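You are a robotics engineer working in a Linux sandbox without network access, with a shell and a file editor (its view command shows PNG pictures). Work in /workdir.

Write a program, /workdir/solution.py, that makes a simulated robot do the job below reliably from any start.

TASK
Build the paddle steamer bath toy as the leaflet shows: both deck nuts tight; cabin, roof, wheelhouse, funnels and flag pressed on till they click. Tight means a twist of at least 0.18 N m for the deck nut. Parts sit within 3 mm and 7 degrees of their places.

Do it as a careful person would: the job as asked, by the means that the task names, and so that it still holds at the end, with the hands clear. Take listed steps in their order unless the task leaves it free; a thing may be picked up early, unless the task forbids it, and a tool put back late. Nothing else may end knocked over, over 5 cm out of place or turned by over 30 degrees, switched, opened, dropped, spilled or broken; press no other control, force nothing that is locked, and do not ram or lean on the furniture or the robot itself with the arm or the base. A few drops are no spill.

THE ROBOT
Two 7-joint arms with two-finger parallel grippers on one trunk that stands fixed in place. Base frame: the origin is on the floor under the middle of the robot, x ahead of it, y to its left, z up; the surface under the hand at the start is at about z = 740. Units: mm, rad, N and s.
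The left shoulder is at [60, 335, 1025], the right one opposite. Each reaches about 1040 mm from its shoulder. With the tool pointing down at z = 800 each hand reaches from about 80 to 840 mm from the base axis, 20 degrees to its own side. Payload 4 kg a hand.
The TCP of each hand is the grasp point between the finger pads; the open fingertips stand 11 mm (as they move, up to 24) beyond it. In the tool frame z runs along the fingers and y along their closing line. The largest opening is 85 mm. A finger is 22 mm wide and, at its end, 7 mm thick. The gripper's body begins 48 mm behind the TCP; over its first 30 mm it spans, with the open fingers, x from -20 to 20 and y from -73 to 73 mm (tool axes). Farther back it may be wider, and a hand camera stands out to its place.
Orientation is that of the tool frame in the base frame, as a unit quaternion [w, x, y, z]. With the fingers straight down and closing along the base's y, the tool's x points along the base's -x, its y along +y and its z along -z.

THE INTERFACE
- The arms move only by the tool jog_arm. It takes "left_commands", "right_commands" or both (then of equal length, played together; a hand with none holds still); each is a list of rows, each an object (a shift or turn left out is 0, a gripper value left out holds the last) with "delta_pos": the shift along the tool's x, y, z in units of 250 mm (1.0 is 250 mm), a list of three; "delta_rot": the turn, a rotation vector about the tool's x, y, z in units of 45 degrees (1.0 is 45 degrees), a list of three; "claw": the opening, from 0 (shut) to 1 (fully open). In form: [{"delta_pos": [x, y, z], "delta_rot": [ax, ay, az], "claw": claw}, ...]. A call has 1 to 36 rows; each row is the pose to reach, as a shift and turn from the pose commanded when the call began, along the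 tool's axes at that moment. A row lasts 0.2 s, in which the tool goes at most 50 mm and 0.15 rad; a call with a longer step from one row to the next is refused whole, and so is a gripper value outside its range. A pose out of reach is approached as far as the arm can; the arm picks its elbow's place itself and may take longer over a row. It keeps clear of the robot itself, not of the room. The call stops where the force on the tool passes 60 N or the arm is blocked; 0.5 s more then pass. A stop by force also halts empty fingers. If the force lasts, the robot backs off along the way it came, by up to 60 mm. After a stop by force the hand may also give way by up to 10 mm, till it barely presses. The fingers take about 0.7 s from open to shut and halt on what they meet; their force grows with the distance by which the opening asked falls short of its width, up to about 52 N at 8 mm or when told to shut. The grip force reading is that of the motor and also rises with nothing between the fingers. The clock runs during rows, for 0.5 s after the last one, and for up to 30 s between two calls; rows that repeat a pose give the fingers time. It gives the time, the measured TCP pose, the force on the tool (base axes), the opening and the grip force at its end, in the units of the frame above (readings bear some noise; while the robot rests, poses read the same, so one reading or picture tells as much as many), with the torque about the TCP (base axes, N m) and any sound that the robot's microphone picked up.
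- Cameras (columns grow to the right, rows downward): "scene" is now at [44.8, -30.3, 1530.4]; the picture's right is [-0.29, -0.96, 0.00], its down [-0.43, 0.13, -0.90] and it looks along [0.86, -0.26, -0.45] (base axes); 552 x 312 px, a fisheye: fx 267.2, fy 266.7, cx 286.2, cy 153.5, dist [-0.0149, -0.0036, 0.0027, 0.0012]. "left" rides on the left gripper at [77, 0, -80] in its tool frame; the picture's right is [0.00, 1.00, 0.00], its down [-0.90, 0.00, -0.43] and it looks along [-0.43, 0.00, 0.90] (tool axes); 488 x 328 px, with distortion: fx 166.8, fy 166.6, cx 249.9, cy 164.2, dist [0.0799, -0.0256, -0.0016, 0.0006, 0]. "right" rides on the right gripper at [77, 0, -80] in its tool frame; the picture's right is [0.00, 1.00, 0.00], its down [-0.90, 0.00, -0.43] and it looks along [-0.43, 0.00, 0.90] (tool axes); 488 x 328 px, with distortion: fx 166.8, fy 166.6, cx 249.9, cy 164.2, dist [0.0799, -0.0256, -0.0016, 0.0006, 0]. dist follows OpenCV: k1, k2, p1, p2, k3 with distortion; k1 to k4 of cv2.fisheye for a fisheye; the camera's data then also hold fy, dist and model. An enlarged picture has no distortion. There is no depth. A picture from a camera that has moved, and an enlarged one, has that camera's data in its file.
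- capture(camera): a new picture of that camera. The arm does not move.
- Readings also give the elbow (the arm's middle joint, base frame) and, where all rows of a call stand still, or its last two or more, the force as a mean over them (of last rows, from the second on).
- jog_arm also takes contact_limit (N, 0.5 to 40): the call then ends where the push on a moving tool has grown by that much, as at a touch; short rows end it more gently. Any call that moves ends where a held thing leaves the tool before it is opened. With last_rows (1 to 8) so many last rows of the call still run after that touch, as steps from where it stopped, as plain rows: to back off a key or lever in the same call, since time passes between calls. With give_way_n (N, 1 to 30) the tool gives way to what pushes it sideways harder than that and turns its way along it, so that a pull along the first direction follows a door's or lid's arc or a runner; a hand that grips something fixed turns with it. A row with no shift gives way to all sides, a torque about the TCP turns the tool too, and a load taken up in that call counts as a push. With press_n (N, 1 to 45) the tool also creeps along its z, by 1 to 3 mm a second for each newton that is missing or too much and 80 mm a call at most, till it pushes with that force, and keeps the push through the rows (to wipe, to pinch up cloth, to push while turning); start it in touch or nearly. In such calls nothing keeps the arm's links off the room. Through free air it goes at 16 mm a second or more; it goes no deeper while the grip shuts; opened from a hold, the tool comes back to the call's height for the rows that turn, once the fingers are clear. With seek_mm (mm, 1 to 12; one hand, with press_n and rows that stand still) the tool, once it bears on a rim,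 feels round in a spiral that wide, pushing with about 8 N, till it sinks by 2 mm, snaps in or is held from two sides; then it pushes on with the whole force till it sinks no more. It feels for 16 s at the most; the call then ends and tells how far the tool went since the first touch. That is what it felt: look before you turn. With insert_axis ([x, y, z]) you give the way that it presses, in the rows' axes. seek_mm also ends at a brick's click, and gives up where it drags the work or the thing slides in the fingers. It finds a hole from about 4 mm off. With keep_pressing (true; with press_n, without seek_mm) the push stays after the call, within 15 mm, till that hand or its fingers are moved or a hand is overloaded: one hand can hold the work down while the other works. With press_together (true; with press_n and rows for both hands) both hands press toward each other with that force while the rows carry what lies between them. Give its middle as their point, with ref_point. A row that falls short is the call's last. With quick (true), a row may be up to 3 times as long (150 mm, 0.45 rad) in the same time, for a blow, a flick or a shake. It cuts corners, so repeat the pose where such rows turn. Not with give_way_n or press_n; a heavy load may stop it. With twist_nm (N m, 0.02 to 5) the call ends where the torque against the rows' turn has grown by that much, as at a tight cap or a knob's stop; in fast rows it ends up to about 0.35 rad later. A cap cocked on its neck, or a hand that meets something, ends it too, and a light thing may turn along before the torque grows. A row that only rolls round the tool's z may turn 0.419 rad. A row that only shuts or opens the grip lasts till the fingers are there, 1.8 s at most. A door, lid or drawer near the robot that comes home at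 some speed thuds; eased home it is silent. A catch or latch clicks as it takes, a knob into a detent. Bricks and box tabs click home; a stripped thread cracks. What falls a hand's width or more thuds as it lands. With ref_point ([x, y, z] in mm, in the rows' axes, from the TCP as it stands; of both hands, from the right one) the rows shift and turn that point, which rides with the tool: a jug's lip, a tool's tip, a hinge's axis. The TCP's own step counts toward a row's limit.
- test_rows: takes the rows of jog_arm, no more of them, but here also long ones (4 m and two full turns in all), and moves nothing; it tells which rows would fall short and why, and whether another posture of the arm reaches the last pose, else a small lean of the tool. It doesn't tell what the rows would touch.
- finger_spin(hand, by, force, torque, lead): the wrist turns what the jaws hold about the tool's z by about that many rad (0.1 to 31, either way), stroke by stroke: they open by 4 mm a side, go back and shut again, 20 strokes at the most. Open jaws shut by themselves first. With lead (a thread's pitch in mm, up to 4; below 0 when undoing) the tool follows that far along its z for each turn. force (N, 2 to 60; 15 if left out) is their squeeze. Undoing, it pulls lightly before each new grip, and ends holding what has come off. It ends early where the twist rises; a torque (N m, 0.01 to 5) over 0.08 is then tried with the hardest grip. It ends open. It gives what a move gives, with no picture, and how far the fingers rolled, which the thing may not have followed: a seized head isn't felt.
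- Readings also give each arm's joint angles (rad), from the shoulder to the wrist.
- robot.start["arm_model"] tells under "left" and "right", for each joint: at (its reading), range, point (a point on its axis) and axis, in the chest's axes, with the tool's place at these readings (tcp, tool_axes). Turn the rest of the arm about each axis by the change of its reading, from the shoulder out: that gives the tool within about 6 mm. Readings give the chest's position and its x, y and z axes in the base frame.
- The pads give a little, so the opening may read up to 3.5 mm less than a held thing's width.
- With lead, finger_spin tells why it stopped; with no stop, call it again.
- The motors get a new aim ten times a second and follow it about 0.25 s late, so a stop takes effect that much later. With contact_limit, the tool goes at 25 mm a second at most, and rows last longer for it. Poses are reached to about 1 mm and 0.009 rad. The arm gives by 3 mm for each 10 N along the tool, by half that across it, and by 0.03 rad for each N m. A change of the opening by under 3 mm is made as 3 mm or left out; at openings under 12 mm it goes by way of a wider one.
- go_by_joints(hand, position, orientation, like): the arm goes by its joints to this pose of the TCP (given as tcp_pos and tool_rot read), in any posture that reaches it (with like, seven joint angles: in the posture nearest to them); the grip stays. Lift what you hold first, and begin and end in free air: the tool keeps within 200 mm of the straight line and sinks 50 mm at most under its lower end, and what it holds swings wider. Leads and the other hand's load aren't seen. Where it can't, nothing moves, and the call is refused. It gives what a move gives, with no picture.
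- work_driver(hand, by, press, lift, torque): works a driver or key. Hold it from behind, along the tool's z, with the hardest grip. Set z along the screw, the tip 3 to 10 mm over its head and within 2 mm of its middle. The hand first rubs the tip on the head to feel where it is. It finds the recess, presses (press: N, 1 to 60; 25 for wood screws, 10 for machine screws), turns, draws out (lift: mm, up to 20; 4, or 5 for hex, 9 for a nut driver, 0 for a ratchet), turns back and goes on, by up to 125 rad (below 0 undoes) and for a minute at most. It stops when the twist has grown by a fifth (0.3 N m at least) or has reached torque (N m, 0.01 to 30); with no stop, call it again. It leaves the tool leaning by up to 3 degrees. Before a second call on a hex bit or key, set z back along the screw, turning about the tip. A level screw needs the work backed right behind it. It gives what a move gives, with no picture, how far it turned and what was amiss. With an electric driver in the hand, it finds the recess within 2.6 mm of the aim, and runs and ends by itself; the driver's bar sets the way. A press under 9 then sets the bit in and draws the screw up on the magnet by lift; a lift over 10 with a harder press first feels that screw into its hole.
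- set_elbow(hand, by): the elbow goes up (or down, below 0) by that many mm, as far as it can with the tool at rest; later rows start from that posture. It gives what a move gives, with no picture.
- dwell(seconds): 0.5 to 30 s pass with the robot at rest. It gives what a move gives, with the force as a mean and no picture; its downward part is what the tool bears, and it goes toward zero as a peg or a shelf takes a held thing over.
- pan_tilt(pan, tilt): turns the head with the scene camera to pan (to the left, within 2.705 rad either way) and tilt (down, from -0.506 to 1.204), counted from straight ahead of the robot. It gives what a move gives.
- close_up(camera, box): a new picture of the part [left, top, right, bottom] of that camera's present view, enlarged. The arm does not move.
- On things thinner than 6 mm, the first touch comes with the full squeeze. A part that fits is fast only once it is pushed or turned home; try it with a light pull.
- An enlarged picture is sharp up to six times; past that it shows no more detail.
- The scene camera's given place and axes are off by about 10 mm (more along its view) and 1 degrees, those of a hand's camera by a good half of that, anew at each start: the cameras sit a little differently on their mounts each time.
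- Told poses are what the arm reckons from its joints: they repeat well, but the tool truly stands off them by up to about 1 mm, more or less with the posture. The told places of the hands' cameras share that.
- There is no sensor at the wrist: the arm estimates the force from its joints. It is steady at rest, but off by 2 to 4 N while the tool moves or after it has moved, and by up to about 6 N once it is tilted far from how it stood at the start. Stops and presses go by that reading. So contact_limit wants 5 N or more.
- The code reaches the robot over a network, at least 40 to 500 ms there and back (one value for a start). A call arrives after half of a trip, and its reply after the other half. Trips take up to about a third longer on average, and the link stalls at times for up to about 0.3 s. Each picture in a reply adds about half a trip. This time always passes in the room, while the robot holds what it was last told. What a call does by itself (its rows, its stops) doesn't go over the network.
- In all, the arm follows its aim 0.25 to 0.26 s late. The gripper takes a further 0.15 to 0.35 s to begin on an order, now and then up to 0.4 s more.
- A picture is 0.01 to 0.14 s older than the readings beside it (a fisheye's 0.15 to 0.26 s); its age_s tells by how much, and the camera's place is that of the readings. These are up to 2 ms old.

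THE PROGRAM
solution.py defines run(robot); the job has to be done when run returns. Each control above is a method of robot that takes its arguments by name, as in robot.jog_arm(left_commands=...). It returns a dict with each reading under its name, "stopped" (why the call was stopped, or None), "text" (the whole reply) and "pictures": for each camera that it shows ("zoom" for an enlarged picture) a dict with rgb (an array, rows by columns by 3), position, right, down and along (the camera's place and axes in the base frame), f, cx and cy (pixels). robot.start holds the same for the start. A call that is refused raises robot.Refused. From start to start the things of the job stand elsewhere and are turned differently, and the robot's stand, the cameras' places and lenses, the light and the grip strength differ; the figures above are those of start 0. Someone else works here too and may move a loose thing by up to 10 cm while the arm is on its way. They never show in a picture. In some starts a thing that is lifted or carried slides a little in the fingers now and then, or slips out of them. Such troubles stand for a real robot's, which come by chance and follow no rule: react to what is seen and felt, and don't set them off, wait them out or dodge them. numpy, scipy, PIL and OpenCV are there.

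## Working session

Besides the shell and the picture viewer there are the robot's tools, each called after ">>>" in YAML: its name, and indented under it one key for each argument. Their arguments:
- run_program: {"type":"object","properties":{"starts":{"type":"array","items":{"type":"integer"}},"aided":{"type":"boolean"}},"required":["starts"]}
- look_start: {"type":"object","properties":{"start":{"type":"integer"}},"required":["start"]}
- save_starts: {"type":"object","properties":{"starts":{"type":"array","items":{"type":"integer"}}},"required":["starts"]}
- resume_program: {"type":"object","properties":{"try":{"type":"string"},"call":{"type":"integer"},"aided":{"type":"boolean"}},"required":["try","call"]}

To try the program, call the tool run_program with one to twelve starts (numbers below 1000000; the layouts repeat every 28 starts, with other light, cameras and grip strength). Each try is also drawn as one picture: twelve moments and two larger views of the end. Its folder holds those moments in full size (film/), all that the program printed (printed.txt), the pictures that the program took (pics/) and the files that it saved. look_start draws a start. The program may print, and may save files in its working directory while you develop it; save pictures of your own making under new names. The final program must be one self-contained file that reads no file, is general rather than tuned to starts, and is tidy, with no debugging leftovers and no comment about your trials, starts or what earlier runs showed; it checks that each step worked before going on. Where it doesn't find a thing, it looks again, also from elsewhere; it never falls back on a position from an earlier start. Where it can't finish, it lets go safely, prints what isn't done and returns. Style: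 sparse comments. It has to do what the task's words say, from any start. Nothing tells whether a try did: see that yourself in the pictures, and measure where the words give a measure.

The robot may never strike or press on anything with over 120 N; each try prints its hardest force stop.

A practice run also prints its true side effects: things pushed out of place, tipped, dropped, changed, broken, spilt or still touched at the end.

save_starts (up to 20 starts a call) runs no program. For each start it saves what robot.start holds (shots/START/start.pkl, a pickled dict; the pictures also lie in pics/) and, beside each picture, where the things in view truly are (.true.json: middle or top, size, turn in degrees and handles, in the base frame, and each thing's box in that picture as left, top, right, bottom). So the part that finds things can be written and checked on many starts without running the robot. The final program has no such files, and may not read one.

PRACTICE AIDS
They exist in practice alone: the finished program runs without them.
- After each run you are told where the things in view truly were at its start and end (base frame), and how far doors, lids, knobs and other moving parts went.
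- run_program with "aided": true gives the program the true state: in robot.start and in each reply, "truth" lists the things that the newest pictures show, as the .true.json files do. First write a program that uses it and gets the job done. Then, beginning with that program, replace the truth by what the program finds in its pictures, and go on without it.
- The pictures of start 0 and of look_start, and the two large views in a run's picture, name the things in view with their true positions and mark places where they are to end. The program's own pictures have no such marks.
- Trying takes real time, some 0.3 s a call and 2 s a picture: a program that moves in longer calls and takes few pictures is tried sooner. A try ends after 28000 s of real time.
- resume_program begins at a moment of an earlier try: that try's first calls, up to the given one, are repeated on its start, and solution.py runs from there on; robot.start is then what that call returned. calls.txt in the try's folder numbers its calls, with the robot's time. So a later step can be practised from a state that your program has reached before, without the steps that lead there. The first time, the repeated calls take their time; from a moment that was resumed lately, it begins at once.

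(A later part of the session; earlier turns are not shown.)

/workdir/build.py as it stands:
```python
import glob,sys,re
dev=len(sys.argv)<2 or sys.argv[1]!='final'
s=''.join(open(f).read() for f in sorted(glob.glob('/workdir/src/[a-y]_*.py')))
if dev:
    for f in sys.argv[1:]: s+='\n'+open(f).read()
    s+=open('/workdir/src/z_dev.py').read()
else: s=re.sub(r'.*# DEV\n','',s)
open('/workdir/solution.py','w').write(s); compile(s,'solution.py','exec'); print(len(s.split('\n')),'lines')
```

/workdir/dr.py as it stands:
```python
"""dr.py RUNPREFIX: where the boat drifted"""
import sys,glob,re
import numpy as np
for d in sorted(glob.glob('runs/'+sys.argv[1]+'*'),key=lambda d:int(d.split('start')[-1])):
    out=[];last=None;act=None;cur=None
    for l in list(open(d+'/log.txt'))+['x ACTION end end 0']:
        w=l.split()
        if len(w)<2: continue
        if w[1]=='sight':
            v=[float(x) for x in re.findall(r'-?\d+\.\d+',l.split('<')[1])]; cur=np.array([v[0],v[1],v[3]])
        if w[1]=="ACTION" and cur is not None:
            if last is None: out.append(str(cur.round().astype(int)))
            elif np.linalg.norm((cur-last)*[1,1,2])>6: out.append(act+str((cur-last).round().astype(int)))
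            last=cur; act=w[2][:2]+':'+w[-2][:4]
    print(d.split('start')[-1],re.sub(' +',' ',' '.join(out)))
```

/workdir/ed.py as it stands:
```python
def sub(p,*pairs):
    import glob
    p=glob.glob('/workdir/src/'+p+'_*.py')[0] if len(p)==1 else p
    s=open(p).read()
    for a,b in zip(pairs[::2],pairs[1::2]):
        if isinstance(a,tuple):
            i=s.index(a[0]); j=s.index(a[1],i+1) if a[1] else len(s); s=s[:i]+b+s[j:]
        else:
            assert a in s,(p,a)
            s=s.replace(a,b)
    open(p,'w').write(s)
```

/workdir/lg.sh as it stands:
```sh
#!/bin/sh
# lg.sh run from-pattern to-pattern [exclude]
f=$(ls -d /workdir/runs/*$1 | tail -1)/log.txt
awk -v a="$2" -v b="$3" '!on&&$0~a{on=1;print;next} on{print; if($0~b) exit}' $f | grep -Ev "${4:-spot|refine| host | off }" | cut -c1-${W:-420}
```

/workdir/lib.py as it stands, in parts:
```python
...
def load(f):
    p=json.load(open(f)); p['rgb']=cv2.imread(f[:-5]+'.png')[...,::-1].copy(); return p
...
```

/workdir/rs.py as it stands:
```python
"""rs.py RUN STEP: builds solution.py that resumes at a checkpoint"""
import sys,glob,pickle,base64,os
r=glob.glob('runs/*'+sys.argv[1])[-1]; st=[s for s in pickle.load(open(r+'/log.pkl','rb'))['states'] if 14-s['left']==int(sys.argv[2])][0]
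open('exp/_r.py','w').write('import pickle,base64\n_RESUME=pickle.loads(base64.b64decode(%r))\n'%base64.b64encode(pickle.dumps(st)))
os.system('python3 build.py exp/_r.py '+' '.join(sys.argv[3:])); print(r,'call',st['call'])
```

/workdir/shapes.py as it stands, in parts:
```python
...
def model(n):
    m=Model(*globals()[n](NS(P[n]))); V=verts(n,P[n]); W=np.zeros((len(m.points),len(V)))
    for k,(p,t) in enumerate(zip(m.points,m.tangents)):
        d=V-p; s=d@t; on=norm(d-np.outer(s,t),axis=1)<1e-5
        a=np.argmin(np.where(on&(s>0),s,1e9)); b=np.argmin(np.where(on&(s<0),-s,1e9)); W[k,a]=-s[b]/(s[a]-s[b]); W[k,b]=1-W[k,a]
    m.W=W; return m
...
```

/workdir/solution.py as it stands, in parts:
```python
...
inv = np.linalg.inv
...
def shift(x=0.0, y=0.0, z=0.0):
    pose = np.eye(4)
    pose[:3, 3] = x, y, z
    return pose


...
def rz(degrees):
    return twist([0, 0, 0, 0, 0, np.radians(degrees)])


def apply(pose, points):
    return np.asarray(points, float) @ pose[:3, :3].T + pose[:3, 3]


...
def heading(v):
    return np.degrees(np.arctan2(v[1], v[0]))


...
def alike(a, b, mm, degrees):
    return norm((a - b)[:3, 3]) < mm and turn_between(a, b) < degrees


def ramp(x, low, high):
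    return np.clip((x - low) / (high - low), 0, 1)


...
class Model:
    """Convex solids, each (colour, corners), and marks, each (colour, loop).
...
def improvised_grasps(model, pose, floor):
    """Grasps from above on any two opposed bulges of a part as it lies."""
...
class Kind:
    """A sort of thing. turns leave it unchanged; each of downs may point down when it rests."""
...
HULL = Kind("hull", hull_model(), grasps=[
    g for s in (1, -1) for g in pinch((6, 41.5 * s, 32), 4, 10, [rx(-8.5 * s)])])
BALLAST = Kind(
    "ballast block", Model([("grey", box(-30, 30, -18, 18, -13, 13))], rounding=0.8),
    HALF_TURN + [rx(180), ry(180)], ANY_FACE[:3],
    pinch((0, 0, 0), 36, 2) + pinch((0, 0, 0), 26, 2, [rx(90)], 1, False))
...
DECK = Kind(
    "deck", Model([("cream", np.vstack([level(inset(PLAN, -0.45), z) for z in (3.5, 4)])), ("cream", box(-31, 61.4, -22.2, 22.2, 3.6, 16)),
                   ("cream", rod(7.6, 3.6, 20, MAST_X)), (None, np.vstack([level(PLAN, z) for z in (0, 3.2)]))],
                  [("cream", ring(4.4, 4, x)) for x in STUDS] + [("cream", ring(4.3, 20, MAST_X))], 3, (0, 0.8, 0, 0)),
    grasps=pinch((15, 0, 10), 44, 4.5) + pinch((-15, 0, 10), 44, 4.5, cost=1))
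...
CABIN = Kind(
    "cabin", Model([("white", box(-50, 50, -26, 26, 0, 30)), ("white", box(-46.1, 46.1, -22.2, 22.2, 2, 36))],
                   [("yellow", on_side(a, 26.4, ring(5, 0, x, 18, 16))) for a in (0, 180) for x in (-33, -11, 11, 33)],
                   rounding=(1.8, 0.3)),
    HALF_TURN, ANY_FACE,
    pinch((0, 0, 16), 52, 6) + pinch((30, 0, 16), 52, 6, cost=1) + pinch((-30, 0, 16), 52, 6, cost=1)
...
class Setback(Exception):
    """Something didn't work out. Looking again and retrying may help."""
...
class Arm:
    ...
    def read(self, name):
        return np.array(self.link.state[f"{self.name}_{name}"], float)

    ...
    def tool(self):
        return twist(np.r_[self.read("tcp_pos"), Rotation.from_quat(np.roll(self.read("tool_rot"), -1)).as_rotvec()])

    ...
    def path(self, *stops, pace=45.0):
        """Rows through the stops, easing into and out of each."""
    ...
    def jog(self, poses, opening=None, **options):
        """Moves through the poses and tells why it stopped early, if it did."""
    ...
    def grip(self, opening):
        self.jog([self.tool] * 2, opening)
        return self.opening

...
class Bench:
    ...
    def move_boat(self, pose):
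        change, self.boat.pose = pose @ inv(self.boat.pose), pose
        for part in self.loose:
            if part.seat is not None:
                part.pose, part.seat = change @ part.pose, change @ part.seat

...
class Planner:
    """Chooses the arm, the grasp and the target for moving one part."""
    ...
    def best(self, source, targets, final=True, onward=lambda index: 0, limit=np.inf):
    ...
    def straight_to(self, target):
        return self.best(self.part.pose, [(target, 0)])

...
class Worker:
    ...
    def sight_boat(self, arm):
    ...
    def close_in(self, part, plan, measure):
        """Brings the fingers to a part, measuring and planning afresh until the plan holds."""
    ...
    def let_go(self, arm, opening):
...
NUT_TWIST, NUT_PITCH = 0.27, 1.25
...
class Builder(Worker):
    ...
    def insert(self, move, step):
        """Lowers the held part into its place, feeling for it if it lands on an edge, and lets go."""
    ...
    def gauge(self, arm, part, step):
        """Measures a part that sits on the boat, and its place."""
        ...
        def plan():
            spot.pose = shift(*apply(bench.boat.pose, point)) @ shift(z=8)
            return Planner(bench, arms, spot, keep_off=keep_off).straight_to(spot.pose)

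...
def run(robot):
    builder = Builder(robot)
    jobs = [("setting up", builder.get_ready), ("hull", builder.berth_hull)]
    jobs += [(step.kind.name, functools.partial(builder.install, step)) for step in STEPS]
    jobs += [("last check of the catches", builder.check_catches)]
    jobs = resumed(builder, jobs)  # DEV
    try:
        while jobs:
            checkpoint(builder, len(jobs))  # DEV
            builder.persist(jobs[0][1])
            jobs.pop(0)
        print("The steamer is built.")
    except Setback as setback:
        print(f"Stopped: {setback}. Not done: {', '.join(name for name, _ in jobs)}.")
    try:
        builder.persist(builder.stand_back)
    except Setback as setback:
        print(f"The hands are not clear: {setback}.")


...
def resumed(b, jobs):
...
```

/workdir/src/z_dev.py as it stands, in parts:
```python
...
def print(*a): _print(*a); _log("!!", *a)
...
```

```bash
cd /workdir && for r in runs/024_start1{46,47,55,57,62} runs/025_*; do echo $r; grep -B1 " fin " $r/log.txt | grep -v "^--" | awk '{ if ($2=="fin") {printf "   fin %s z=%s o=%s rolled=%s n=%s %s\n", $3, $10, $16, $20, $23, $26 $27 $28} else {printf "  (%s)", $7} }' ; done 2>&1 | cut -c1-150; cat zs.py
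```

```text
runs/024_start146
  (812.8)   fin r z=811.1 o=39.0 rolled=13.614 n=5 
  (812.3)   fin r z=810.8 o=39.7 rolled=8.831 n=7 
  (812.2)   fin r z=810.8 o=39.7 rolled=11.868 n=6 
  (812.6)   fin r z=813.0 o=39.7 rolled=2.391 n=3 thetwistat
  (814.2)   fin l z=811.9 o=39.0 rolled=16.93 n=6 
  (813.0)   fin l z=812.6 o=39.7 rolled=12.566 n=5 
  (813.5)   fin l z=813.4 o=39.7 rolled=8.378 n=5 thetwistat
runs/024_start147
  (813.5)   fin r z=810.6 o=38.8 rolled=15.533 n=7 
  (813.1)   fin r z=811.4 o=39.4 rolled=13.265 n=5 
  (813.6)   fin r z=812.9 o=38.4 rolled=7.854 n=5 thetwistat
  (813.1)   fin l z=811.9 o=39.1 rolled=16.406 n=6 
  (812.9)   fin l z=812.6 o=38.8 rolled=12.566 n=5 
  (812.5)   fin l z=813.4 o=38.4 rolled=9.634 n=6 thetwistat
runs/024_start155
  (813.1)   fin r z=810.6 o=39.2 rolled=16.057 n=6 
  (812.8)   fin r z=810.9 o=40.3 rolled=12.566 n=5 
  (812.9)   fin r z=812.3 o=40.3 rolled=8.762 n=5 thetwistat
  (813.2)   fin l z=811.3 o=39.2 rolled=17.453 n=6 
  (813.5)   fin l z=813.3 o=40.3 rolled=12.392 n=5 
  (813.3)   fin l z=814.0 o=40.3 rolled=8.919 n=5 thetwistat
runs/024_start157
  (813.4)   fin r z=812.0 o=38.5 rolled=16.93 n=6 
  (813.3)   fin r z=812.1 o=38.7 rolled=12.566 n=5 
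  (813.3)   fin r z=812.9 o=38.5 rolled=8.046 n=5 thetwistat
  (813.9)   fin l z=814.5 o=39.5 rolled=17.977 n=6 
  (813.3)   fin l z=818.9 o=85.3 rolled=9.425 n=4 
  (814.1)   fin l z=812.5 o=39.3 rolled=12.566 n=5 
  (813.9)   fin l z=816.5 o=85.3 rolled=2.077 n=3 thetwistat
runs/024_start162
  (812.7)   fin r z=811.4 o=38.7 rolled=14.399 n=7 
  (813.2)   fin r z=811.4 o=40.0 rolled=13.963 n=5 
  (812.7)   fin r z=811.9 o=39.7 rolled=8.308 n=5 thetwistat
  (813.6)   fin l z=812.2 o=39.0 rolled=16.232 n=6 
  (813.6)   fin l z=811.8 o=38.4 rolled=12.566 n=5 
  (813.1)   fin l z=813.2 o=40.0 rolled=13.369 n=7 thetwistat
runs/025_start148
  (821.4)   fin r z=819.9 o=40.7 rolled=16.232 n=6 
  (819.0)   fin r z=818.3 o=40.7 rolled=12.566 n=5 
  (818.4)   fin r z=817.2 o=40.7 rolled=8.762 n=5 thetwistat
  (821.2)   fin l z=818.2 o=40.3 rolled=17.977 n=6 
  (818.3)   fin l z=816.9 o=40.3 rolled=12.566 n=5 
  (817.0)   fin l z=817.4 o=39.6 rolled=7.313 n=5 thetwistat
runs/025_start149
  (820.9)   fin r z=819.3 o=40.0 rolled=17.279 n=6 
  (818.3)   fin r z=816.8 o=39.7 rolled=12.566 n=5 
  (816.9)   fin r z=816.9 o=38.4 rolled=7.592 n=5 thetwistat
  (822.2)   fin l z=820.7 o=38.8 rolled=17.104 n=6 
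  (820.7)   fin l z=818.7 o=38.8 rolled=12.566 n=5 
  (817.6)   fin l z=817.5 o=38.4 rolled=7.854 n=5 thetwistat
runs/025_start151
  (821.0)   fin r z=820.5 o=40.3 rolled=15.01 n=6 
  (818.1)   fin r z=816.5 o=40.3 rolled=12.566 n=5 
  (816.3)   fin r z=817.4 o=39.7 rolled=9.652 n=7 thetwistat
  (822.4)   fin l z=820.5 o=40.9 rolled=17.453 n=6 
  (819.6)   fin l z=818.4 o=40.9 rolled=15.533 n=6 
  (818.3)   fin l z=817.1 o=0.0 rolled=0.0 n=0 thegripshut
  (818.6)   fin l z=818.0 o=38.4 rolled=4.328 n=3 thetwistat
runs/025_start152
  (820.7)   fin r z=819.2 o=38.8 rolled=17.977 n=6 
  (817.3)   fin r z=815.6 o=38.8 rolled=15.708 n=6 
  (817.1)   fin r z=817.6 o=38.8 rolled=3.822 n=5 thetwistat
  (821.8)   fin l z=820.5 o=40.7 rolled=17.279 n=6 
  (819.3)   fin l z=818.0 o=40.7 rolled=12.392 n=5 
  (817.3)   fin l z=816.5 o=40.5 rolled=7.854 n=5 thetwistat
runs/025_start154
  (821.3)   fin r z=818.9 o=38.7 rolled=16.232 n=6 
  (818.8)   fin r z=817.2 o=38.7 rolled=12.566 n=5 
  (817.1)   fin r z=817.5 o=38.4 rolled=9.058 n=5 thetwistat
  (822.9)   fin l z=819.1 o=40.3 rolled=17.802 n=6 
  (820.5)   fin l z=819.6 o=40.3 rolled=12.392 n=5 
  (818.5)   fin l z=819.2 o=39.2 rolled=7.4 n=5 thetwistat
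runs/025_start156
  (820.9)   fin r z=818.9 o=40.0 rolled=13.788 n=5 
  (819.0)   fin r z=816.2 o=38.7 rolled=15.708 n=6 
  (816.3)   fin r z=816.8 o=38.4 rolled=8.168 n=5 thetwistat
  (822.3)   fin l z=819.2 o=39.0 rolled=13.614 n=5 
  (820.4)   fin l z=817.9 o=40.3 rolled=15.533 n=6 
  (819.1)   fin l z=816.8 o=39.7 rolled=8.744 n=5 thetwistat
runs/025_start158
  (821.5)   fin r z=820.8 o=40.4 rolled=15.01 n=6 
  (818.8)   fin r z=818.0 o=39.6 rolled=12.566 n=5 
  (817.2)   fin r z=816.8 o=40.4 rolled=9.966 n=6 thetwistat
  (822.1)   fin l z=819.3 o=38.9 rolled=17.104 n=6 
  (819.3)   fin l z=817.9 o=38.9 rolled=12.566 n=5 
  (817.9)   fin l z=816.8 o=38.4 rolled=7.871 n=5 thetwistat
runs/025_start171
  (823.4)   fin r z=820.5 o=38.7 rolled=13.614 n=5 
  (821.7)   fin r z=819.1 o=38.7 rolled=12.566 n=5 
  (819.0)   fin r z=816.1 o=38.4 rolled=11.31 n=6 thetwistat
  (821.5)   fin l z=818.9 o=39.7 rolled=17.977 n=6 
  (818.9)   fin l z=817.0 o=38.7 rolled=12.915 n=5 
  (817.0)   fin l z=816.7 o=38.4 rolled=6.946 n=5 thetwistat
import sys,glob,re
for d in sorted(glob.glob('runs/'+sys.argv[1]+'*')):
    out=[];z=None;dz=0;n=0
    for l in open(d+'/log.txt'):
        w=l.split()
        if len(w)<2: continue
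        if w[1]=='sight': z=float(re.search(r'<\S+ \S+ (\S+)',l).group(1))-740; dz=0; n=0
        if w[1]=='boat': dz+=float(re.search(r'\[\S+ \S+ (\S+)',l).group(1))
        if w[1]=='error': n+=1
        if w[1]=='LEFT': out.append('%s %.1f%+.1f L%s n%d'%(w[-2][:4],z,dz,w[-1],n))
        if w[1]=='SOUGHT': out.append('S'+w[-1])
    print(d[-8:],' | '.join(out))
```

```bash
cd /workdir && for r in runs/024_* runs/025_*; do echo -n "${r: -3} "; awk '/ACTION bring deck [0-9]/{on=1} /ACTION bring deck nut/{on=0} on&&($2=="sight"||$2=="boat"||$2=="RESULT"||$2=="LEFT"||$2=="SOUGHT"){ if($2=="RESULT") printf "R %s %s | ", $4,$5; else if ($2=="LEFT"||$2=="SOUGHT") printf "%s %s | ",$2,$4; else printf "%s %s %s | ", substr($2,1,1),$3,$4}' $r/log.txt; echo; done; python3 dr.py 02 | awk 'NF>4' | grep ":"
```

```text
140 s 0.83 0.39 | b 0.00 0.00 | b 0.00 0.00 | b 0.00 0.00 | b 0.00 0.00 | b 0.00 0.00 | b 0.00 0.00 | b 0.00 0.00 | LEFT 15.41 | SOUGHT -0.79 | s 0.83 0.11 | b 0.79 0.11 | R 0.96 0.84 | 
141 s 0.79 0.48 | b 0.00 0.00 | b 0.00 0.00 | b 0.00 0.00 | b 0.00 0.00 | b 0.00 0.00 | b 0.00 0.00 | b 0.00 0.00 | LEFT 0.38 | s 0.67 0.14 | b 0.76 0.14 | R 0.96 0.86 | 
143 
146 s 0.90 0.38 | b 0.00 0.00 | b 0.00 0.00 | b 0.00 0.00 | b 0.00 0.00 | LEFT 0.16 | s 0.76 0.11 | b 0.70 0.11 | R 0.79 0.85 | 
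147 s 0.84 0.45 | b 0.00 0.00 | b 0.00 0.00 | b 0.00 0.00 | b 0.00 0.00 | LEFT 0.42 | s 0.85 0.12 | b 0.82 0.12 | R 0.89 0.86 | 
155 s 0.86 0.47 | b 0.00 0.00 | b 0.00 0.00 | b 0.00 0.00 | b 0.00 0.00 | b 0.00 0.00 | b 0.00 0.00 | b 0.00 0.00 | LEFT 0.53 | s 0.74 0.11 | b 0.79 0.11 | R 0.96 0.86 | 
157 s 0.82 0.48 | b 0.00 0.00 | b 0.00 0.00 | b 0.00 0.00 | b 0.00 0.00 | LEFT 0.22 | s 0.70 0.15 | b 0.70 0.15 | R 0.87 0.87 | 
162 s 0.87 0.49 | b 0.00 0.00 | b 0.00 0.00 | b 0.00 0.00 | b 0.00 0.00 | b 0.00 0.00 | b 0.00 0.00 | LEFT 0.70 | s 0.75 0.15 | b 0.76 0.15 | R 0.97 0.85 | 
148 s 0.90 0.46 | b 0.00 0.00 | b 0.00 0.00 | b 0.00 0.00 | b 0.00 0.00 | b 0.00 0.00 | b 0.00 0.00 | b 0.00 0.00 | LEFT -0.12 | s 0.68 0.11 | b 0.73 0.11 | R 0.95 0.86 | 
149 s 0.82 0.40 | b 0.00 0.00 | b 0.00 0.00 | b 0.00 0.00 | b 0.00 0.00 | LEFT 0.04 | s 0.69 0.11 | b 0.79 0.12 | R 0.88 0.87 | 
151 s 0.90 0.41 | b 0.00 0.00 | b 0.00 0.00 | b 0.00 0.00 | LEFT 1.31 | s 0.46 0.11 | s 0.52 0.11 | b 0.54 0.11 | R 0.63 0.83 | 
152 s 0.89 0.46 | b 0.00 0.00 | b 0.00 0.00 | b 0.00 0.00 | b 0.00 0.00 | b 0.00 0.00 | b 0.00 0.00 | LEFT 0.20 | s 0.72 0.11 | b 0.70 0.11 | R 0.98 0.87 | 
154 s 0.86 0.33 | b 0.00 0.00 | b 0.00 0.00 | LEFT 11.72 | SOUGHT -0.18 | s 0.22 0.22 | s 0.23 0.22 | 
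156 s 0.86 0.48 | b 0.00 0.00 | b 0.00 0.00 | b 0.00 0.00 | b 0.00 0.00 | LEFT 0.51 | s 0.67 0.14 | b 0.76 0.14 | R 0.92 0.86 | 
158 s 0.87 0.47 | b 0.00 0.00 | b 0.00 0.00 | b 0.00 0.00 | b 0.00 0.00 | b 0.00 0.00 | b 0.00 0.00 | LEFT 0.91 | s 0.71 0.11 | b 0.75 0.12 | R 0.85 0.89 | 
171 s 0.94 0.46 | b 0.00 0.00 | b 0.00 0.00 | b 0.00 0.00 | b 0.00 0.00 | b 0.00 0.00 | b 0.00 0.00 | LEFT 0.18 | s 0.76 0.11 | b 0.72 0.11 | R 0.98 0.82 | 
64 [645 31 -90] sc:nut[-1 -4 -3]
67 [628 -4 -75] sc:nut[ 7 1 -2]
85 [600 90 -90] sc:nut[-5 2 3]
116 [630 -8 -75] sc:nut[-4 -2 -2]
140 [ 616 32 -120] sc:nut[-19 11 13] sc:nut[-5 3 3]
141 [601 92 -90] sc:nut[-20 -1 13]
146 [ 611 83 -120] sc:nut[-4 0 -3]
147 [ 616 34 -120] sc:nut[-12 6 7] br:funn[0 5 3]
151 [619 -2 -75] sc:nut[-23 -9 14]
155 [ 615 88 -120] sc:nut[-11 7 7]
157 [567 -49 -90] sc:nut[-16 1 9]
162 [ 669 116 -120] sc:nut[-25 14 15]
```

```bash
cd /workdir && W=200 ./lg.sh 025_start154 "ACTION bring deck [0-9]" "ACTION screw" "spot|refine| host " | head -80
```

```text
#103 ACTION bring deck 230.8
#103 plan deck left True 0.19 44 58 58 [707.4 368.0 771.2 -0.02 0.00 0.00 -3.55] [600.3 13.63 809.8 -0.00 -0.00 -0.00 -120.1]
  c121 jog l 708.4 367.2 821.0 F 0 -2 1 o 85.1 0 
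#108 plan deck left True -0.29 44 58 58 [707.7 366.2 771.4 -0.00 0.00 0.00 -3.69] [600.3 13.63 809.8 -0.00 -0.00 -0.00 -120.1]
  c123 jog l 708.4 367.2 821.2 F 0 -1 1 o 58.4 0 
  c124 jog l 708.2 366.3 806.1 F -0 -1 -0 o 58.4 0 
  c125 jog l contact=7 708.2 365.7 771.3 F 1 0 1 o 58.4 0 
  c127 jog l 708.2 365.8 771.4 F 1 -0 2 o 45.1 46 
#110 off <0.2 -0.2 -0.6 r -0.0 -0.1 0.0>
  c128 jog l 708.5 365.6 821.4 F -0 -2 -1 o 45.1 47 
  c130 jog l 555.0 144.5 858.0 F -0 0 0 o 45.1 47 
#111 sight 0.86 0.33 [1.38 0.69 0.02 -0.15 0.14 0.22 0.25] <609.1 27.2 740.0 h -119.8 0.2 47.3>
  c132 jog l 601.8 14.8 857.3 F 2 0 0 o 45.1 46 
#112 hold 0.64 0.74 <-0.1 0.5 2.7 r -0.0 0.3 0.1>
#113 boat 0.00 0.00 [0.00 0.00 0.00 0.00 0.00 0.00 0.00]
#114 error [1.22 -0.61 -24.4] 1.36
  c135 jog l 603.1 13.8 832.4 F 1 -1 1 o 45.1 46 
#115 hold 0.73 0.74 <-0.0 0.2 -0.2 r 0.1 0.1 -0.0>
#116 boat 0.00 0.00 [0.00 0.00 0.00 0.00 0.00 0.00 0.00]
#117 error [0.16 0.13 -0.12] 0.24
  c138 jog l contact=8 604.0 13.7 823.0 F 0 -2 1 o 45.1 46 TOUCH
#117 LEFT deck 11.72
  c139 jog l contact=12 603.9 13.7 822.9 F 0 -1 1 o 45.1 47 TOUCH
  c141 jog l press_n=12 seek_mm=3 601.2 14.2 811.1 F 1 -1 1 o 45.1 47 the left tool went since the first touch: [-2.7, 0.3, -11.4] | stopped in row 10 (left hand): it sank and bears again, or is held 
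#117 SOUGHT deck -0.18
  c142 jog l 601.2 14.2 811.1 F 1 -1 1 o 57.9 0 
  c143 jog l 601.8 14.1 861.2 F 1 -1 -0 o 57.9 0 
  c144 jog l 601.7 14.1 861.1 F 1 -1 -1 o 85.1 0 
#119 sight 0.22 0.22 [2.75 6.08 0.02 -0.04 0.09 -0.06 0.22] <606.5 28.6 739.8 h -121.0 0.1 30.1>
#122 sight 0.23 0.22 [2.77 6.13 -0.03 -0.05 0.11 -0.05 0.23] <606.5 28.6 739.8 h -121.0 0.2 31.2>
!! Trying again: the boat is not where it was
CHECKPOINT 3 call 148 t 276.9
#124 ACTION bring deck nut 276.9
#124 plan deck nut left True 0.04 27 41 41 [574.3 -139.2 767.5 -0.00 -0.01 -0.00 -59.3] [558.5 -61.1 814.3 -0.00 0.00 0.00 -134.8]
  c150 jog l 574.1 -138.8 817.0 F 1 -2 -1 o 85.1 0 
#129 plan deck nut left True -0.39 27 41 41 [573.3 -139.1 768.2 0.00 0.00 0.00 -58.2] [558.5 -61.1 814.3 -0.00 0.00 0.00 -134.8]
  c152 jog l 574.2 -138.9 817.2 F 1 -2 -1 o 41.3 0 
  c153 jog l 574.2 -139.3 803.5 F 0 -2 0 o 41.3 0 
  c154 jog l contact=7 574.3 -139.3 768.3 F 1 -2 1 o 41.3 0 
  c156 jog l 574.3 -139.4 768.5 F 0 -2 0 o 25.6 46 
#131 off <-0.6 0.2 1.2 r -0.3 -0.3 0.7>
  c157 jog l 574.3 -139.8 818.5 F 1 -1 -1 o 25.6 47 
  c159 jog l 557.7 -62.1 859.8 F 1 -2 -1 o 25.6 46 
#132 sight 0.81 0.51 [-1.24 1.57 0.41 -0.12 0.04 -0.88 -0.10] <608.0 28.7 740.4 h -120.7 0.1 70.7>
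  c161 jog l 555.4 -58.9 859.0 F 2 -3 1 o 25.6 47 
#133 hold 0.84 0.72 <0.3 0.7 -0.1 r -0.0 -0.1 -0.0>
#134 boat 0.73 0.41 [0.30 0.10 0.07 -0.02 -0.00 0.01 -0.24]
#135 error [1.12 -1.43 -26.6] 1.81
  c164 jog l 556.3 -60.6 832.5 F 0 -1 0 o 25.6 47 
#136 hold 0.80 0.73 <0.3 0.1 -0.4 r -0.0 -0.2 -0.0>
#137 boat 0.69 0.36 [0.02 0.21 -0.03 -0.00 0.00 -0.03 0.02]
#138 error [0.60 0.86 -0.63] 1.05
  c167 jog l 556.6 -60.1 831.7 F 2 -1 -0 o 25.6 47 
#139 hold 0.80 0.73 <0.1 0.0 -0.2 r -0.0 -0.0 -0.0>
#140 boat 0.69 0.36 [0.12 0.42 -0.02 -0.01 0.00 -0.02 0.03]
#141 error [0.22 0.03 -0.14] 0.22
  c170 jog l contact=8 557.0 -59.5 822.5 F 1 -1 2 o 25.6 47 TOUCH
#141 LEFT deck nut 7.94
  c171 jog l 557.0 -59.5 822.5 F 1 -1 2 o 40.8 0 
  c172 jog l 556.8 -59.8 872.5 F -0 -1 0 o 40.8 0 
  c173 jog l 556.9 -59.7 872.5 F 0 -2 0 o 84.8 0 
#142 sight 0.78 0.89 [-0.25 -0.66 0.11 -0.08 0.02 0.06 0.12] <608.2 28.8 740.1 h -120.7 0.1 78.9>
#143 boat 0.78 0.42 [0.26 0.50 -0.02 0.00 -0.01 -0.01 0.26]
#145 RESULT deck nut 0.64 1.00 <-0.3 -0.3 8.6 r 0.8 0.5 0.0>
#145 ACTION screw_down deck nut 320.9
```

```bash
cd /workdir && cp -r src src_025 && cat > /tmp/e1.py <<'EOF'
import sys; sys.path.insert(0,'/workdir')
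from ed import sub
sub('e',
'''    def things(self, *without):''',
'''    def ground(self, model, pose):
        """The floor under a part, taken from the part itself where it rests on it."""
        floor, lowest = self.floor(apply(pose, model.centre)), apply(pose, model.corners)[:, 2].min()
        return lowest if lowest < floor + 2.5 else floor

    def things(self, *without):''',
'''        model = self.kind.model
        floors = np.array([min(self.bench.floor(apply(pose, model.centre)), apply(pose, model.corners)[:, 2].min()) for pose in [*poses, source]])
''',
'''        floors = np.array([self.bench.ground(self.kind.model, pose) for pose in [*poses, source]])
''',
'''        planner = Planner(bench, self.arms, part, more_grasps=improvised_grasps(self.kind.model, part.pose, bench.floor(part.centre)))
''',
'''        floor = max(bench.floor(part.centre), bench.ground(self.kind.model, part.pose))
        planner = Planner(bench, self.arms, part, more_grasps=improvised_grasps(self.kind.model, part.pose, floor))
''',
'''        self.built = [(HULL, np.eye(4))]
''','''        self.built, self.berth = [(HULL, np.eye(4))], None
''',
'''        self.boat.kind = Kind("boat", Model(solids, marks, 3, np.concatenate([kind.model.rounding for kind, _ in self.built])))
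''',
'''        grasps = [g._replace(tool=at @ g.tool) for kind, at in self.built if kind in (BALLAST, DECK, CABIN) for g in kind.grasps]
        rounding = np.concatenate([kind.model.rounding for kind, _ in self.built])
        self.boat.kind = Kind("boat", Model(solids, marks, 3, rounding), grasps=grasps)
''',
'''                               + 1.5 * ramp(spots[:, 0].min() - self.area[0], 100, 40)))''',
'''                               + 1.5 * ramp(spots[:, 0].min() - self.area[0], 100, 40) + ramp(far_left[0], 650, 685)))''')
sub('f',
('''        view = goal = None''','''            arm, goal = move.arm'''),
'''        view = goal = move = None
        for _ in range(8):
            last, move = move, plan()
            if not move:
                raise Setback(f"there is no clear way to the {part.kind.name}")
            if view and (move.cost > last.cost + 1 or not alike(part.pose @ move.grasp.tool, goal, np.inf, 30)):
                part.failed_grasps.append(goal)
''')
sub('g',
'''            raise Setback("the hull is off its berth")
''',
'''            raise Setback("the hull is off its berth")
        bench.berth = bench.boat.pose

    def slide_back(self):
        """Slides the boat back to its berth without lifting it."""
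        bench, boat = self.bench, self.bench.boat
        move, _ = self.close_in(boat, lambda: Planner(bench, self.arms, boat, 45).straight_to(bench.berth), self.sight_boat)
        arm = move.arm
        if abs(arm.grip(0) - move.grasp.width) < 4:
            goal = bench.berth @ inv(boat.pose) @ arm.tool
            arm.jog(arm.path(arm.tool, shift(z=(arm.tool - goal)[2, 3]) @ goal, pace=8))
            bench.move_boat(bench.berth)
        self.let_go(arm, move.release)
        self.sight_boat(arm)
''',
('''        move, view = self.close_in(part, lambda: Planner(self.bench, self.arms, part, 45)''','''        arm, height = move.arm'''),
'''        def plan():
            askew = heading((inv(part.pose) @ part.seat)[:3, 0])
            part_way = [(part.pose @ rz(askew / n), 3 * n) for n in (2, 3) if step.askew and abs(askew) > 30]
            return Planner(self.bench, self.arms, part, 45).best(part.pose, [(part.seat, 0), *part_way])

        move, view = self.close_in(part, plan, lambda arm: self.gauge(arm, part, step))
''',
'''rz(heading(part.seat[:3, 0]) - heading''','''rz(heading(move.target[:3, 0]) - heading''',
('''        tight = (arm.tool + part.seat''','''        part.fast = "rose'''),
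'''        lowest = (arm.tool + part.seat - part.pose)[2, 3] + 4
        for _ in range(24):
            # Opened wider or held lower, the fingers would sweep against the mast's socket.
            arm.jog([shift(z=max(0, lowest - arm.tool[2, 3])) @ arm.tool] * 4, 34)
            arm.wind_back()
            reply = self.link("finger_spin", hand=arm.name, by=3, force=20, torque=NUT_TWIST, lead=NUT_PITCH)
            if "stopped" in reply["text"]:
                break
''',
'''        for leeway in np.linspace(0, 2.4, 7):
''','''        for leeway in np.linspace(0, 2.4, 7):
            if not alike(self.bench.boat.pose, self.bench.berth, 18, 8):
                self.slide_back()
''')
sub('d',
'''    def swing_to(self, tool):''',
'''    def wind_back(self):
        """Rolls the wrist to where it has half a turn ahead of it."""
        self.jog([self.tool @ rz(a) for a in np.linspace(0, -90 - np.degrees(self.read("joint angles")[6]), 13)])

    def swing_to(self, tool):''')
sub('z',
'''st = dict(left=left, ''','''st = dict(left=left, berth=be.berth, ''',
'''    b.link.catches =''','''    be.berth = st.get("berth", be.boat.pose)
    b.link.catches =''',
'''"%.0f" % r[h + "_gripper_force"], text''','''"%.0f" % r[h + "_gripper_force"], *(["q7", r[h + "_joint angles"][6]] if control == "finger_spin" else []), text''')
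EOF
python3 /tmp/e1.py && python3 rs.py 025_start151 4 && sed -i 's/^            jobs.pop(0)$/            jobs.pop(0); break/' solution.py && ls exp | head -50
```

```text
1955 lines
runs/025_start151 call 226
_r.py
base.py
e1.py
flag1.py
torque.py
```

```bash
cd /workdir && python3 -c "
import pickle,numpy as np
s=pickle.load(open('shots/0/start.pkl','rb'))
for h in ('left','right'):
    m=s['arm_model'][h]
    print(h, m if not isinstance(m,dict) else {k:(v[-1] if k=='joints' else v) for k,v in m.items()})
" | cut -c1-900; cat exp/torque.py
```

```text
left {'at': [0.00611, 0.3173, -0.62483, 1.4371, 0.18605, 1.44548, 2.51101], 'range': [[-3.05433, 3.05433], [-2.19911, 2.19911], [-3.05433, 3.05433], [0.03491, 2.53073], [-3.05433, 3.05433], [-2.04204, 2.04204], [-3.05433, 3.05433]], 'point': [[60.0, 330.0, -128.4], [60.0, 335.4, 0.0], [125.7, 341.4, 199.9], [187.8, 335.8, 400.9], [351.3, 208.8, 376.2], [436.1, 146.7, 363.1], [436.3, 146.6, 195.6]], 'axis': [[0.0, 0.0, -1.0], [0.0061, 1.0, 0.0], [0.312, -0.0019, 0.9501], [0.5607, 0.8076, -0.1825], [0.8017, -0.5847, -0.1241], [0.5893, 0.8079, 0.001], [0.0013, 0.0003, -1.0]], 'slides': [False, False, False, False, False, False, False], 'tcp': [436.4, 146.7, 53.6], 'tool_axes': [[-1.0, -0.0004, -0.0013], [-0.0004, 1.0, 0.0003], [0.0013, 0.0003, -1.0]]}
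right {'at': [0.44715, 0.52552, 0.93166, 1.37445, -0.41853, 1.44478, -2.6714], 'range': [[-3.05433, 3.05433], [-2.19911, 2.19911], [-3.05433, 3.05433], [0.03491, 2.53073], [-3.05433, 3.05433], [-2.04204, 2.04204], [-3.05433, 3.05433]], 'point': [[60.0, -330.0, -128.4], [62.3, -334.8, 0.0], [160.2, -295.0, 182.0], [257.7, -244.0, 361.4], [444.5, -332.1, 332.9], [538.4, -379.5, 319.7], [538.6, -379.3, 152.2]], 'axis': [[0.0, 0.0, 1.0], [-0.4325, 0.9017, 0.0], [-0.4523, -0.2169, -0.8651], [0.368, 0.8382, -0.4026], [-0.885, 0.4485, 0.1247], [0.4521, 0.892, 0.0008], [-0.0012, -0.0003, 1.0]], 'slides': [False, False, False, False, False, False, False], 'tcp': [538.8, -379.2, 10.2], 'tool_axes': [[-1.0, -0.0011, -0.0012], [-0.0011, 1.0, 0.0003], [0.0012, 0.0003, -1.0]]}
def run(robot):
    robot.start.setdefault("pictures", {}).update(left=0, right=0)
    link = Link(robot); arm = Arm(link, "right"); left = Arm(link, "left")
    def state():
        r = link("capture", camera="right")
        tr = r.get("truth") or []
        if isinstance(tr, dict): tr = tr.get("things", tr)
        return [(t["centre"], t.get("yaw")) for t in tr if isinstance(t, dict) and ("hull" in t["name"] or "nut" in t["name"] and t["centre"][2] > 780)]
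    def tz(n=12):
        return np.mean([link("dwell", seconds=0.5)["right_ft_torque"][2] for _ in range(n)])
    goal = shift(671.6, 124.5, 802) @ rz(-55) @ ry(-20) @ rz(90) @ rx(180) @ shift(z=-24)
    note(left.postures(goal[None]))
    left.swing_to(left.drawn_back(goal)); left.glide(shift(z=60) @ goal, shift(z=12) @ goal, opening=0)
    left.feel([0, 0, -16], 7)
    left.jog([left.tool] * 8, press_n=15, keep_pressing=True, insert_axis=(-left.tool[2, :3]).tolist())
    note(state())
    for _ in range(3):
        r = link("finger_spin", hand="right", by=22, force=20, torque=0.25, lead=1.25); note(state(), left.read("wrist_force"), r["time"])
        if "twist" in r["text"]: break
    note("free", tz(), arm.read("joint angles"))
    for nm in (.1, .15, .2, .25, .3, .35, .4, .5, .6):
        arm.grip(0); a = state(); t0 = arm.tool
        s = arm.jog([arm.tool] * 2 + [arm.tool @ rz(i) for i in range(1, 35)], twist_nm=nm)
        note("nm", nm, (s or "no stop")[:18], a[1:], state(), "tool", inv(t0) @ arm.tool, "tz", tz(), left.read("wrist_force"))
        arm.grip(36)
    arm.rise(50); left.rise(50); note(state())
```

```bash
cd /workdir && python3 -c "
from ed import sub
sub('d','-90 - np.degrees(self.read(\"joint angles\")[6])','-90 - self.side * np.degrees(self.read(\"joint angles\")[6])')" && cat > one.sh <<'EOF'
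#!/bin/sh
# one.sh RUN STEP N : resume build that runs N jobs
python3 rs.py $1 $2 && sed -i "s/^    jobs = resumed(builder, jobs)  # DEV/    jobs = resumed(builder, jobs)[:${3:-1}]/" solution.py
EOF
chmod +x one.sh && ./one.sh 025_start151 4
```

```text
1955 lines
runs/025_start151 call 226
```

>>> resume_program:
  try: "025_start151"
  call: 226

```text
start 151: the program ran to its end; ended at 1036 s after 113 calls; force stops 0; side effects: none; picture: runs/026_start151/film.png
truly, at the start (base frame, mm): steamer hull middle [715.0, -34.0, 770.0], turned 79.0 degrees; ballast block middle [612.0, 237.0, 757.0], turned -59.0 degrees; paddle wheel axle middle [747.0, 216.0, 773.0], turned -91.0 degrees; steamer deck middle [703.0, 329.0, 754.0], turned -1.0 degrees; steamer mast middle [725.0, -448.0, 793.0], turned -90.0 degrees; lookout basket middle [595.0, -410.0, 751.0], turned 11.0 degrees; steamer rudder middle [598.0, -446.0, 771.0], turned 0.0 degrees; deck nut middle [574.0, -187.0, 748.0], turned -78.0 degrees; deck nut middle [577.0, -336.0, 752.0], turned -90.0 degrees; steamer cabin middle [788.0, -308.0, 762.0], turned -90.0 degrees; cabin roof middle [705.0, -308.0, 754.0], turned -90.0 degrees; steamer wheelhouse middle [862.0, -385.0, 753.0], turned 117.0 degrees; steamer funnel middle [731.0, -401.0, 755.0], turned 4.0 degrees; steamer funnel middle [635.0, -334.0, 766.0], turned -90.0 degrees; mast flag middle [650.0, -390.0, 755.0], turned 0.0 degrees; green toy tray middle [685.0, -360.0, 760.0], turned -90.0 degrees
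truly, at the end (base frame, mm): steamer hull middle [616.0, -11.0, 770.0], turned -77.0 degrees; ballast block middle [609.0, 19.0, 758.0], turned -77.0 degrees; paddle wheel axle middle [621.0, -33.0, 773.0], turned -77.0 degrees; steamer deck middle [614.0, -4.0, 792.0], turned -77.0 degrees; steamer mast middle [725.0, -448.0, 793.0], turned -90.0 degrees; lookout basket middle [595.0, -410.0, 751.0], turned 11.0 degrees; steamer rudder middle [598.0, -446.0, 771.0], turned 0.0 degrees; deck nut middle [637.0, -103.0, 795.0], turned -23.0 degrees; deck nut middle [597.0, 67.0, 795.0], turned 33.0 degrees; steamer cabin middle [788.0, -308.0, 762.0], turned -90.0 degrees; cabin roof middle [705.0, -308.0, 754.0], turned -90.0 degrees; steamer wheelhouse middle [862.0, -385.0, 753.0], turned 117.0 degrees; steamer funnel middle [731.0, -401.0, 755.0], turned 4.0 degrees; steamer funnel middle [635.0, -334.0, 766.0], turned -90.0 degrees; mast flag middle [650.0, -390.0, 755.0], turned 0.0 degrees
The steamer is built.
```

```bash
cd /workdir && W=220 ./lg.sh 026_start151 "ACTION screw" "cpu" "spot|refine| host " | head -90
```

```text
#32 ACTION screw_down deck nut 740.0
  c266 jog r 633.9 -106.3 886.9 F -2 4 -1 o 84.9 0 
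#33 sight 0.47 0.89 [0.51 -0.24 -0.03 -0.08 -0.02 -0.09 0.03] <616.9 -2.8 740.0 h -78.3 0.1 101.2>
#35 sight 0.52 0.89 [0.16 -0.45 -0.03 -0.09 -0.02 -0.00 0.01] <616.9 -2.8 740.0 h -78.3 0.1 100.2>
  c270 jog r 633.9 -106.3 886.9 F -2 3 -1 o 0.0 37 
  c271 jog r 635.4 -106.3 868.8 F -1 2 0 o 0.0 36 
  c272 jog r contact=7 635.9 -106.7 834.4 F -1 1 1 o 0.0 37 
  c273 jog r contact=6 635.7 -106.9 831.1 F -1 2 2 o 0.0 35 TOUCH
  c274 jog r press_n=15 keep_pr=True 635.6 -106.9 830.6 F -4 0 16 o 0.0 36 
#35 plan deck nut left True 0.08 27 41 41 [601.4 67.1 821.4 0.01 -0.01 0.00 57.2] [601.4 67.1 821.4 0.01 -0.01 0.00 57.2]
  c276 jog l 602.1 67.6 871.1 F 1 1 2 o 85.2 0 
#36 sight 0.50 0.65 [-1.77 0.14 0.27 -0.21 0.01 0.35 -0.05] <615.1 -2.7 740.2 h -78.0 0.2 86.9>
#39 sight 0.43 0.65 [0.59 -0.52 0.14 -0.07 0.04 -0.22 0.03] <615.3 -3.1 740.1 h -78.0 0.1 58.7>
#40 boat 0.48 0.50 [-0.09 0.22 -0.07 -0.03 -0.01 -0.06 0.01]
#42 RESULT deck nut 0.72 1.00 <0.6 0.4 8.6 r 0.0 -0.2 -0.0>
#42 plan deck nut left True -0.39 27 41 41 [600.4 67.6 822.4 -0.00 -0.00 -0.00 60.0] [600.4 67.6 822.4 -0.00 0.00 0.00 -30.0]
  c282 jog l 601.9 67.9 871.3 F 1 0 2 o 41.5 0 
  c283 jog l 601.0 66.9 857.8 F 2 0 1 o 41.5 0 
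  c284 jog l contact=7 600.9 66.8 822.3 F 1 0 3 o 41.5 0 
  c285 jog l 600.6 66.8 822.7 F 1 0 3 o 34.4 0 
  c286 jog l 600.8 67.1 821.8 F 1 -0 2 o 34.4 0 
  c287 fin l by=3 force=20 torque=0.27 lead=1.25 599.8 66.7 821.7 F 0 1 2 o 39.1 0 q7 1.304 fingers rolled: 3.002 | strokes: 2
  c288 jog l 600.5 65.8 821.9 F 0 1 2 o 34.1 0 
  c289 jog l 600.4 66.2 821.7 F -0 -1 2 o 34.1 0 
  c290 fin l by=3 force=20 torque=0.27 lead=1.25 601.3 67.7 821.8 F -0 2 1 o 39.1 0 q7 1.587 fingers rolled: 3.002 | strokes: 2
  c291 jog l 602.1 67.7 821.2 F -0 2 1 o 34.4 0 
  c292 jog l 601.8 67.2 821.4 F 0 1 2 o 34.4 0 
  c293 fin l by=3 force=20 torque=0.27 lead=1.25 600.7 66.8 821.1 F 0 1 2 o 39.1 0 q7 1.56 fingers rolled: 3.002 | strokes: 2
  c294 jog l 600.9 66.8 820.7 F -0 2 2 o 34.4 0 
  c295 jog l 600.9 66.5 821.1 F -1 -0 1 o 34.4 0 
  c296 fin l by=3 force=20 torque=0.27 lead=1.25 601.2 67.7 820.3 F 1 1 2 o 39.1 0 q7 1.421 fingers rolled: 3.002 | strokes: 2
  c297 jog l 601.8 67.9 820.4 F 1 0 2 o 34.4 0 
  c298 jog l 601.5 66.9 819.9 F 0 0 1 o 34.4 0 
  c299 fin l by=3 force=20 torque=0.27 lead=1.25 601.6 67.2 820.3 F -0 1 1 o 40.9 0 q7 1.41 fingers rolled: 3.002 | strokes: 2
  c300 jog l 601.3 67.2 819.4 F 0 1 1 o 33.5 0 
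  c301 jog l 600.7 67.7 820.0 F 0 0 1 o 33.5 0 
  c302 fin l by=3 force=20 torque=0.27 lead=1.25 599.7 66.9 819.8 F 1 0 1 o 40.3 0 q7 1.421 fingers rolled: 3.002 | strokes: 2
  c303 jog l 600.0 67.1 819.4 F 1 0 1 o 34.4 0 
  c304 jog l 599.7 66.9 819.7 F -0 -0 1 o 34.4 0 
  c305 fin l by=3 force=20 torque=0.27 lead=1.25 600.2 67.0 819.6 F 1 -0 1 o 38.8 0 q7 1.422 fingers rolled: 3.002 | strokes: 2
  c306 jog l 600.2 67.3 818.8 F 1 -0 1 o 33.5 0 
  c307 jog l 600.5 67.2 819.1 F -0 1 2 o 33.5 0 
  c308 fin l by=3 force=20 torque=0.27 lead=1.25 600.0 67.1 819.0 F -1 0 1 o 39.1 0 q7 1.419 fingers rolled: 3.002 | strokes: 2
  c309 jog l 599.8 67.1 819.2 F -0 -0 1 o 34.4 0 
  c310 jog l 599.8 67.1 818.6 F 0 0 0 o 34.4 0 
  c311 fin l by=3 force=20 torque=0.27 lead=1.25 600.6 67.8 818.5 F -0 -0 1 o 40.9 0 q7 1.435 fingers rolled: 3.002 | strokes: 2
  c312 jog l 600.3 67.8 818.6 F -0 -0 1 o 33.5 0 
  c313 jog l 600.2 67.2 818.2 F 1 1 1 o 33.5 0 
  c314 fin l by=3 force=20 torque=0.27 lead=1.25 599.5 67.4 818.5 F 0 -0 1 o 40.3 0 q7 1.431 fingers rolled: 3.002 | strokes: 2
  c315 jog l 600.1 67.4 818.0 F 1 -0 1 o 33.5 0 
  c316 jog l 599.4 67.7 818.6 F 0 0 2 o 33.5 0 
  c317 fin l by=3 force=20 torque=0.27 lead=1.25 599.4 67.5 818.1 F 0 1 2 o 38.8 0 q7 1.396 fingers rolled: 3.002 | strokes: 2
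  c318 jog l 599.2 67.5 818.3 F 0 0 2 o 34.1 0 
  c319 jog l 599.2 68.1 817.9 F -1 -0 1 o 34.1 0 
  c320 fin l by=3 force=20 torque=0.27 lead=1.25 599.7 67.6 817.9 F -1 0 1 o 39.1 0 q7 1.436 fingers rolled: 3.002 | strokes: 2
  c321 jog l 600.5 67.4 817.9 F -0 0 1 o 34.1 0 
  c322 jog l 599.5 66.7 817.5 F 1 -0 1 o 34.1 0 
  c323 fin l by=3 force=20 torque=0.27 lead=1.25 600.6 67.0 817.5 F 1 -1 0 o 40.3 0 q7 -0.438 fingers rolled: 1.606 | strokes: 3 | stopped: the twist at the wrist rose to the torque asked for
  c324 jog l 600.6 67.0 817.5 F 1 -1 1 o 40.3 0 
  c325 jog l 600.4 67.2 867.7 F 0 1 0 o 40.3 0 
  c326 jog l 600.5 67.1 866.7 F 0 1 2 o 84.9 0 
  c327 jog r 635.7 -106.5 831.0 F -1 2 4 o 0.0 35 
  c328 jog r 635.7 -106.5 831.0 F -1 2 4 o 0.0 35 
  c329 jog r 636.0 -106.5 879.5 F -2 3 2 o 0.0 36 
  c330 jog r 635.9 -106.5 879.2 F -3 3 2 o 85.2 0 
#43 sight 0.51 0.89 [-0.54 0.33 0.77 -0.11 0.12 0.87 -0.01] <614.6 -2.6 740.8 h -77.2 0.2 44.3>
#45 sight 0.40 0.89 [-0.04 -0.53 0.56 -0.10 0.10 -0.10 0.02] <614.4 -3.0 740.5 h -77.1 0.1 45.7>
#46 boat 0.38 0.51 [-0.56 0.41 0.06 -0.00 0.03 -0.24 -0.14]
#48 RESULT deck nut 0.69 1.00 <0.1 0.1 0.7 r 0.1 -0.3 -0.0>
!! The steamer is built.
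  c337 jog r 249.2 -521.2 999.2 F -2 2 1 o 85.2 0 
  c339 jog l 250.0 520.6 1000.5 F 0 -0 1 o 84.9 0 
cpu 30 MB 181
```

```bash
cd /workdir && cat vf.py | head -40; python3 vf.py 026_start151 45 39 
```

```text
from lib import *
r=Run(sys.argv[1]); ims=[]
if len(sys.argv)==2: print(' '.join(f"{i}:{f['by'][:5]}@{f['call']}={f['score']:.2f}" for i,f in enumerate(r.fits) if f['by'] not in('search','<listcomp>')))
for a in sys.argv[2:]:
    if '_' in a: r=Run(a); continue
    f=r.fit(int(a.split(':')[0]))
    for k,v in enumerate(f['views']):
        if ':' in a and str(k) not in a.split(':')[1]: continue
        im=overlay(v,[(f['model'],f['pose'])],float(os.environ.get('S',1.25)),f['others']); cv2.putText(im,f"{a} {f['by']} {f['score']:.2f}",(4,16),0,.5,(255,255,0),1); ims.append(im)
if ims: mosaic(ims,int(os.environ.get('C',3)))
```

View /workdir/pics/m.png

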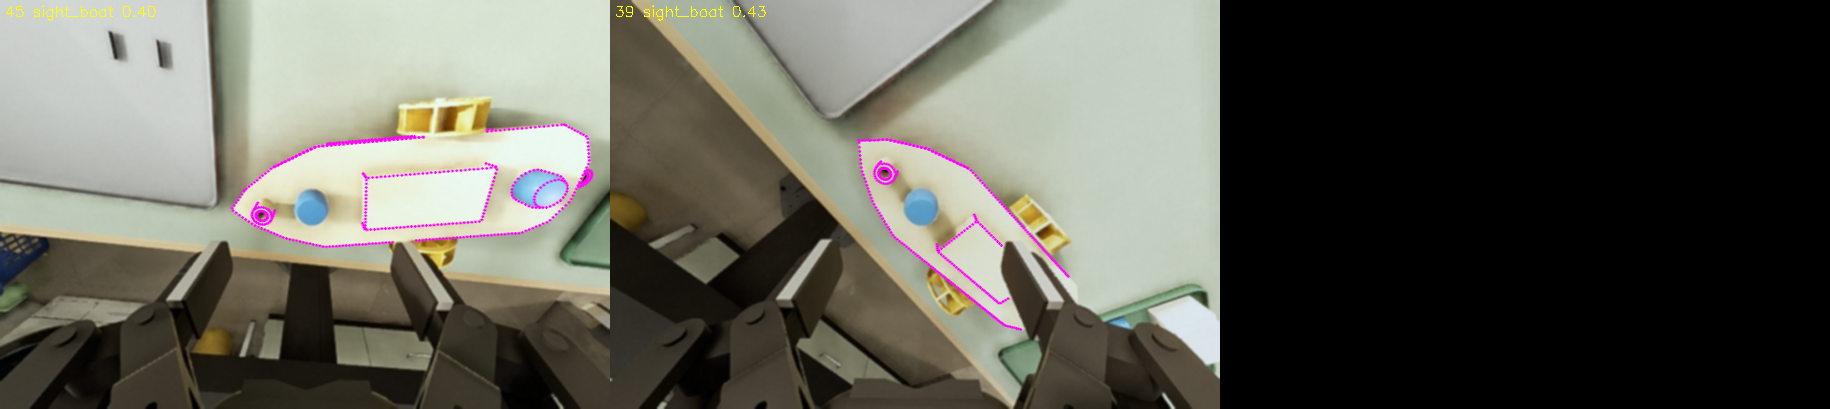

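```bash
cd /workdir && ./one.sh 025_start171 8 2
```

```text
1955 lines
runs/025_start171 call 465
```

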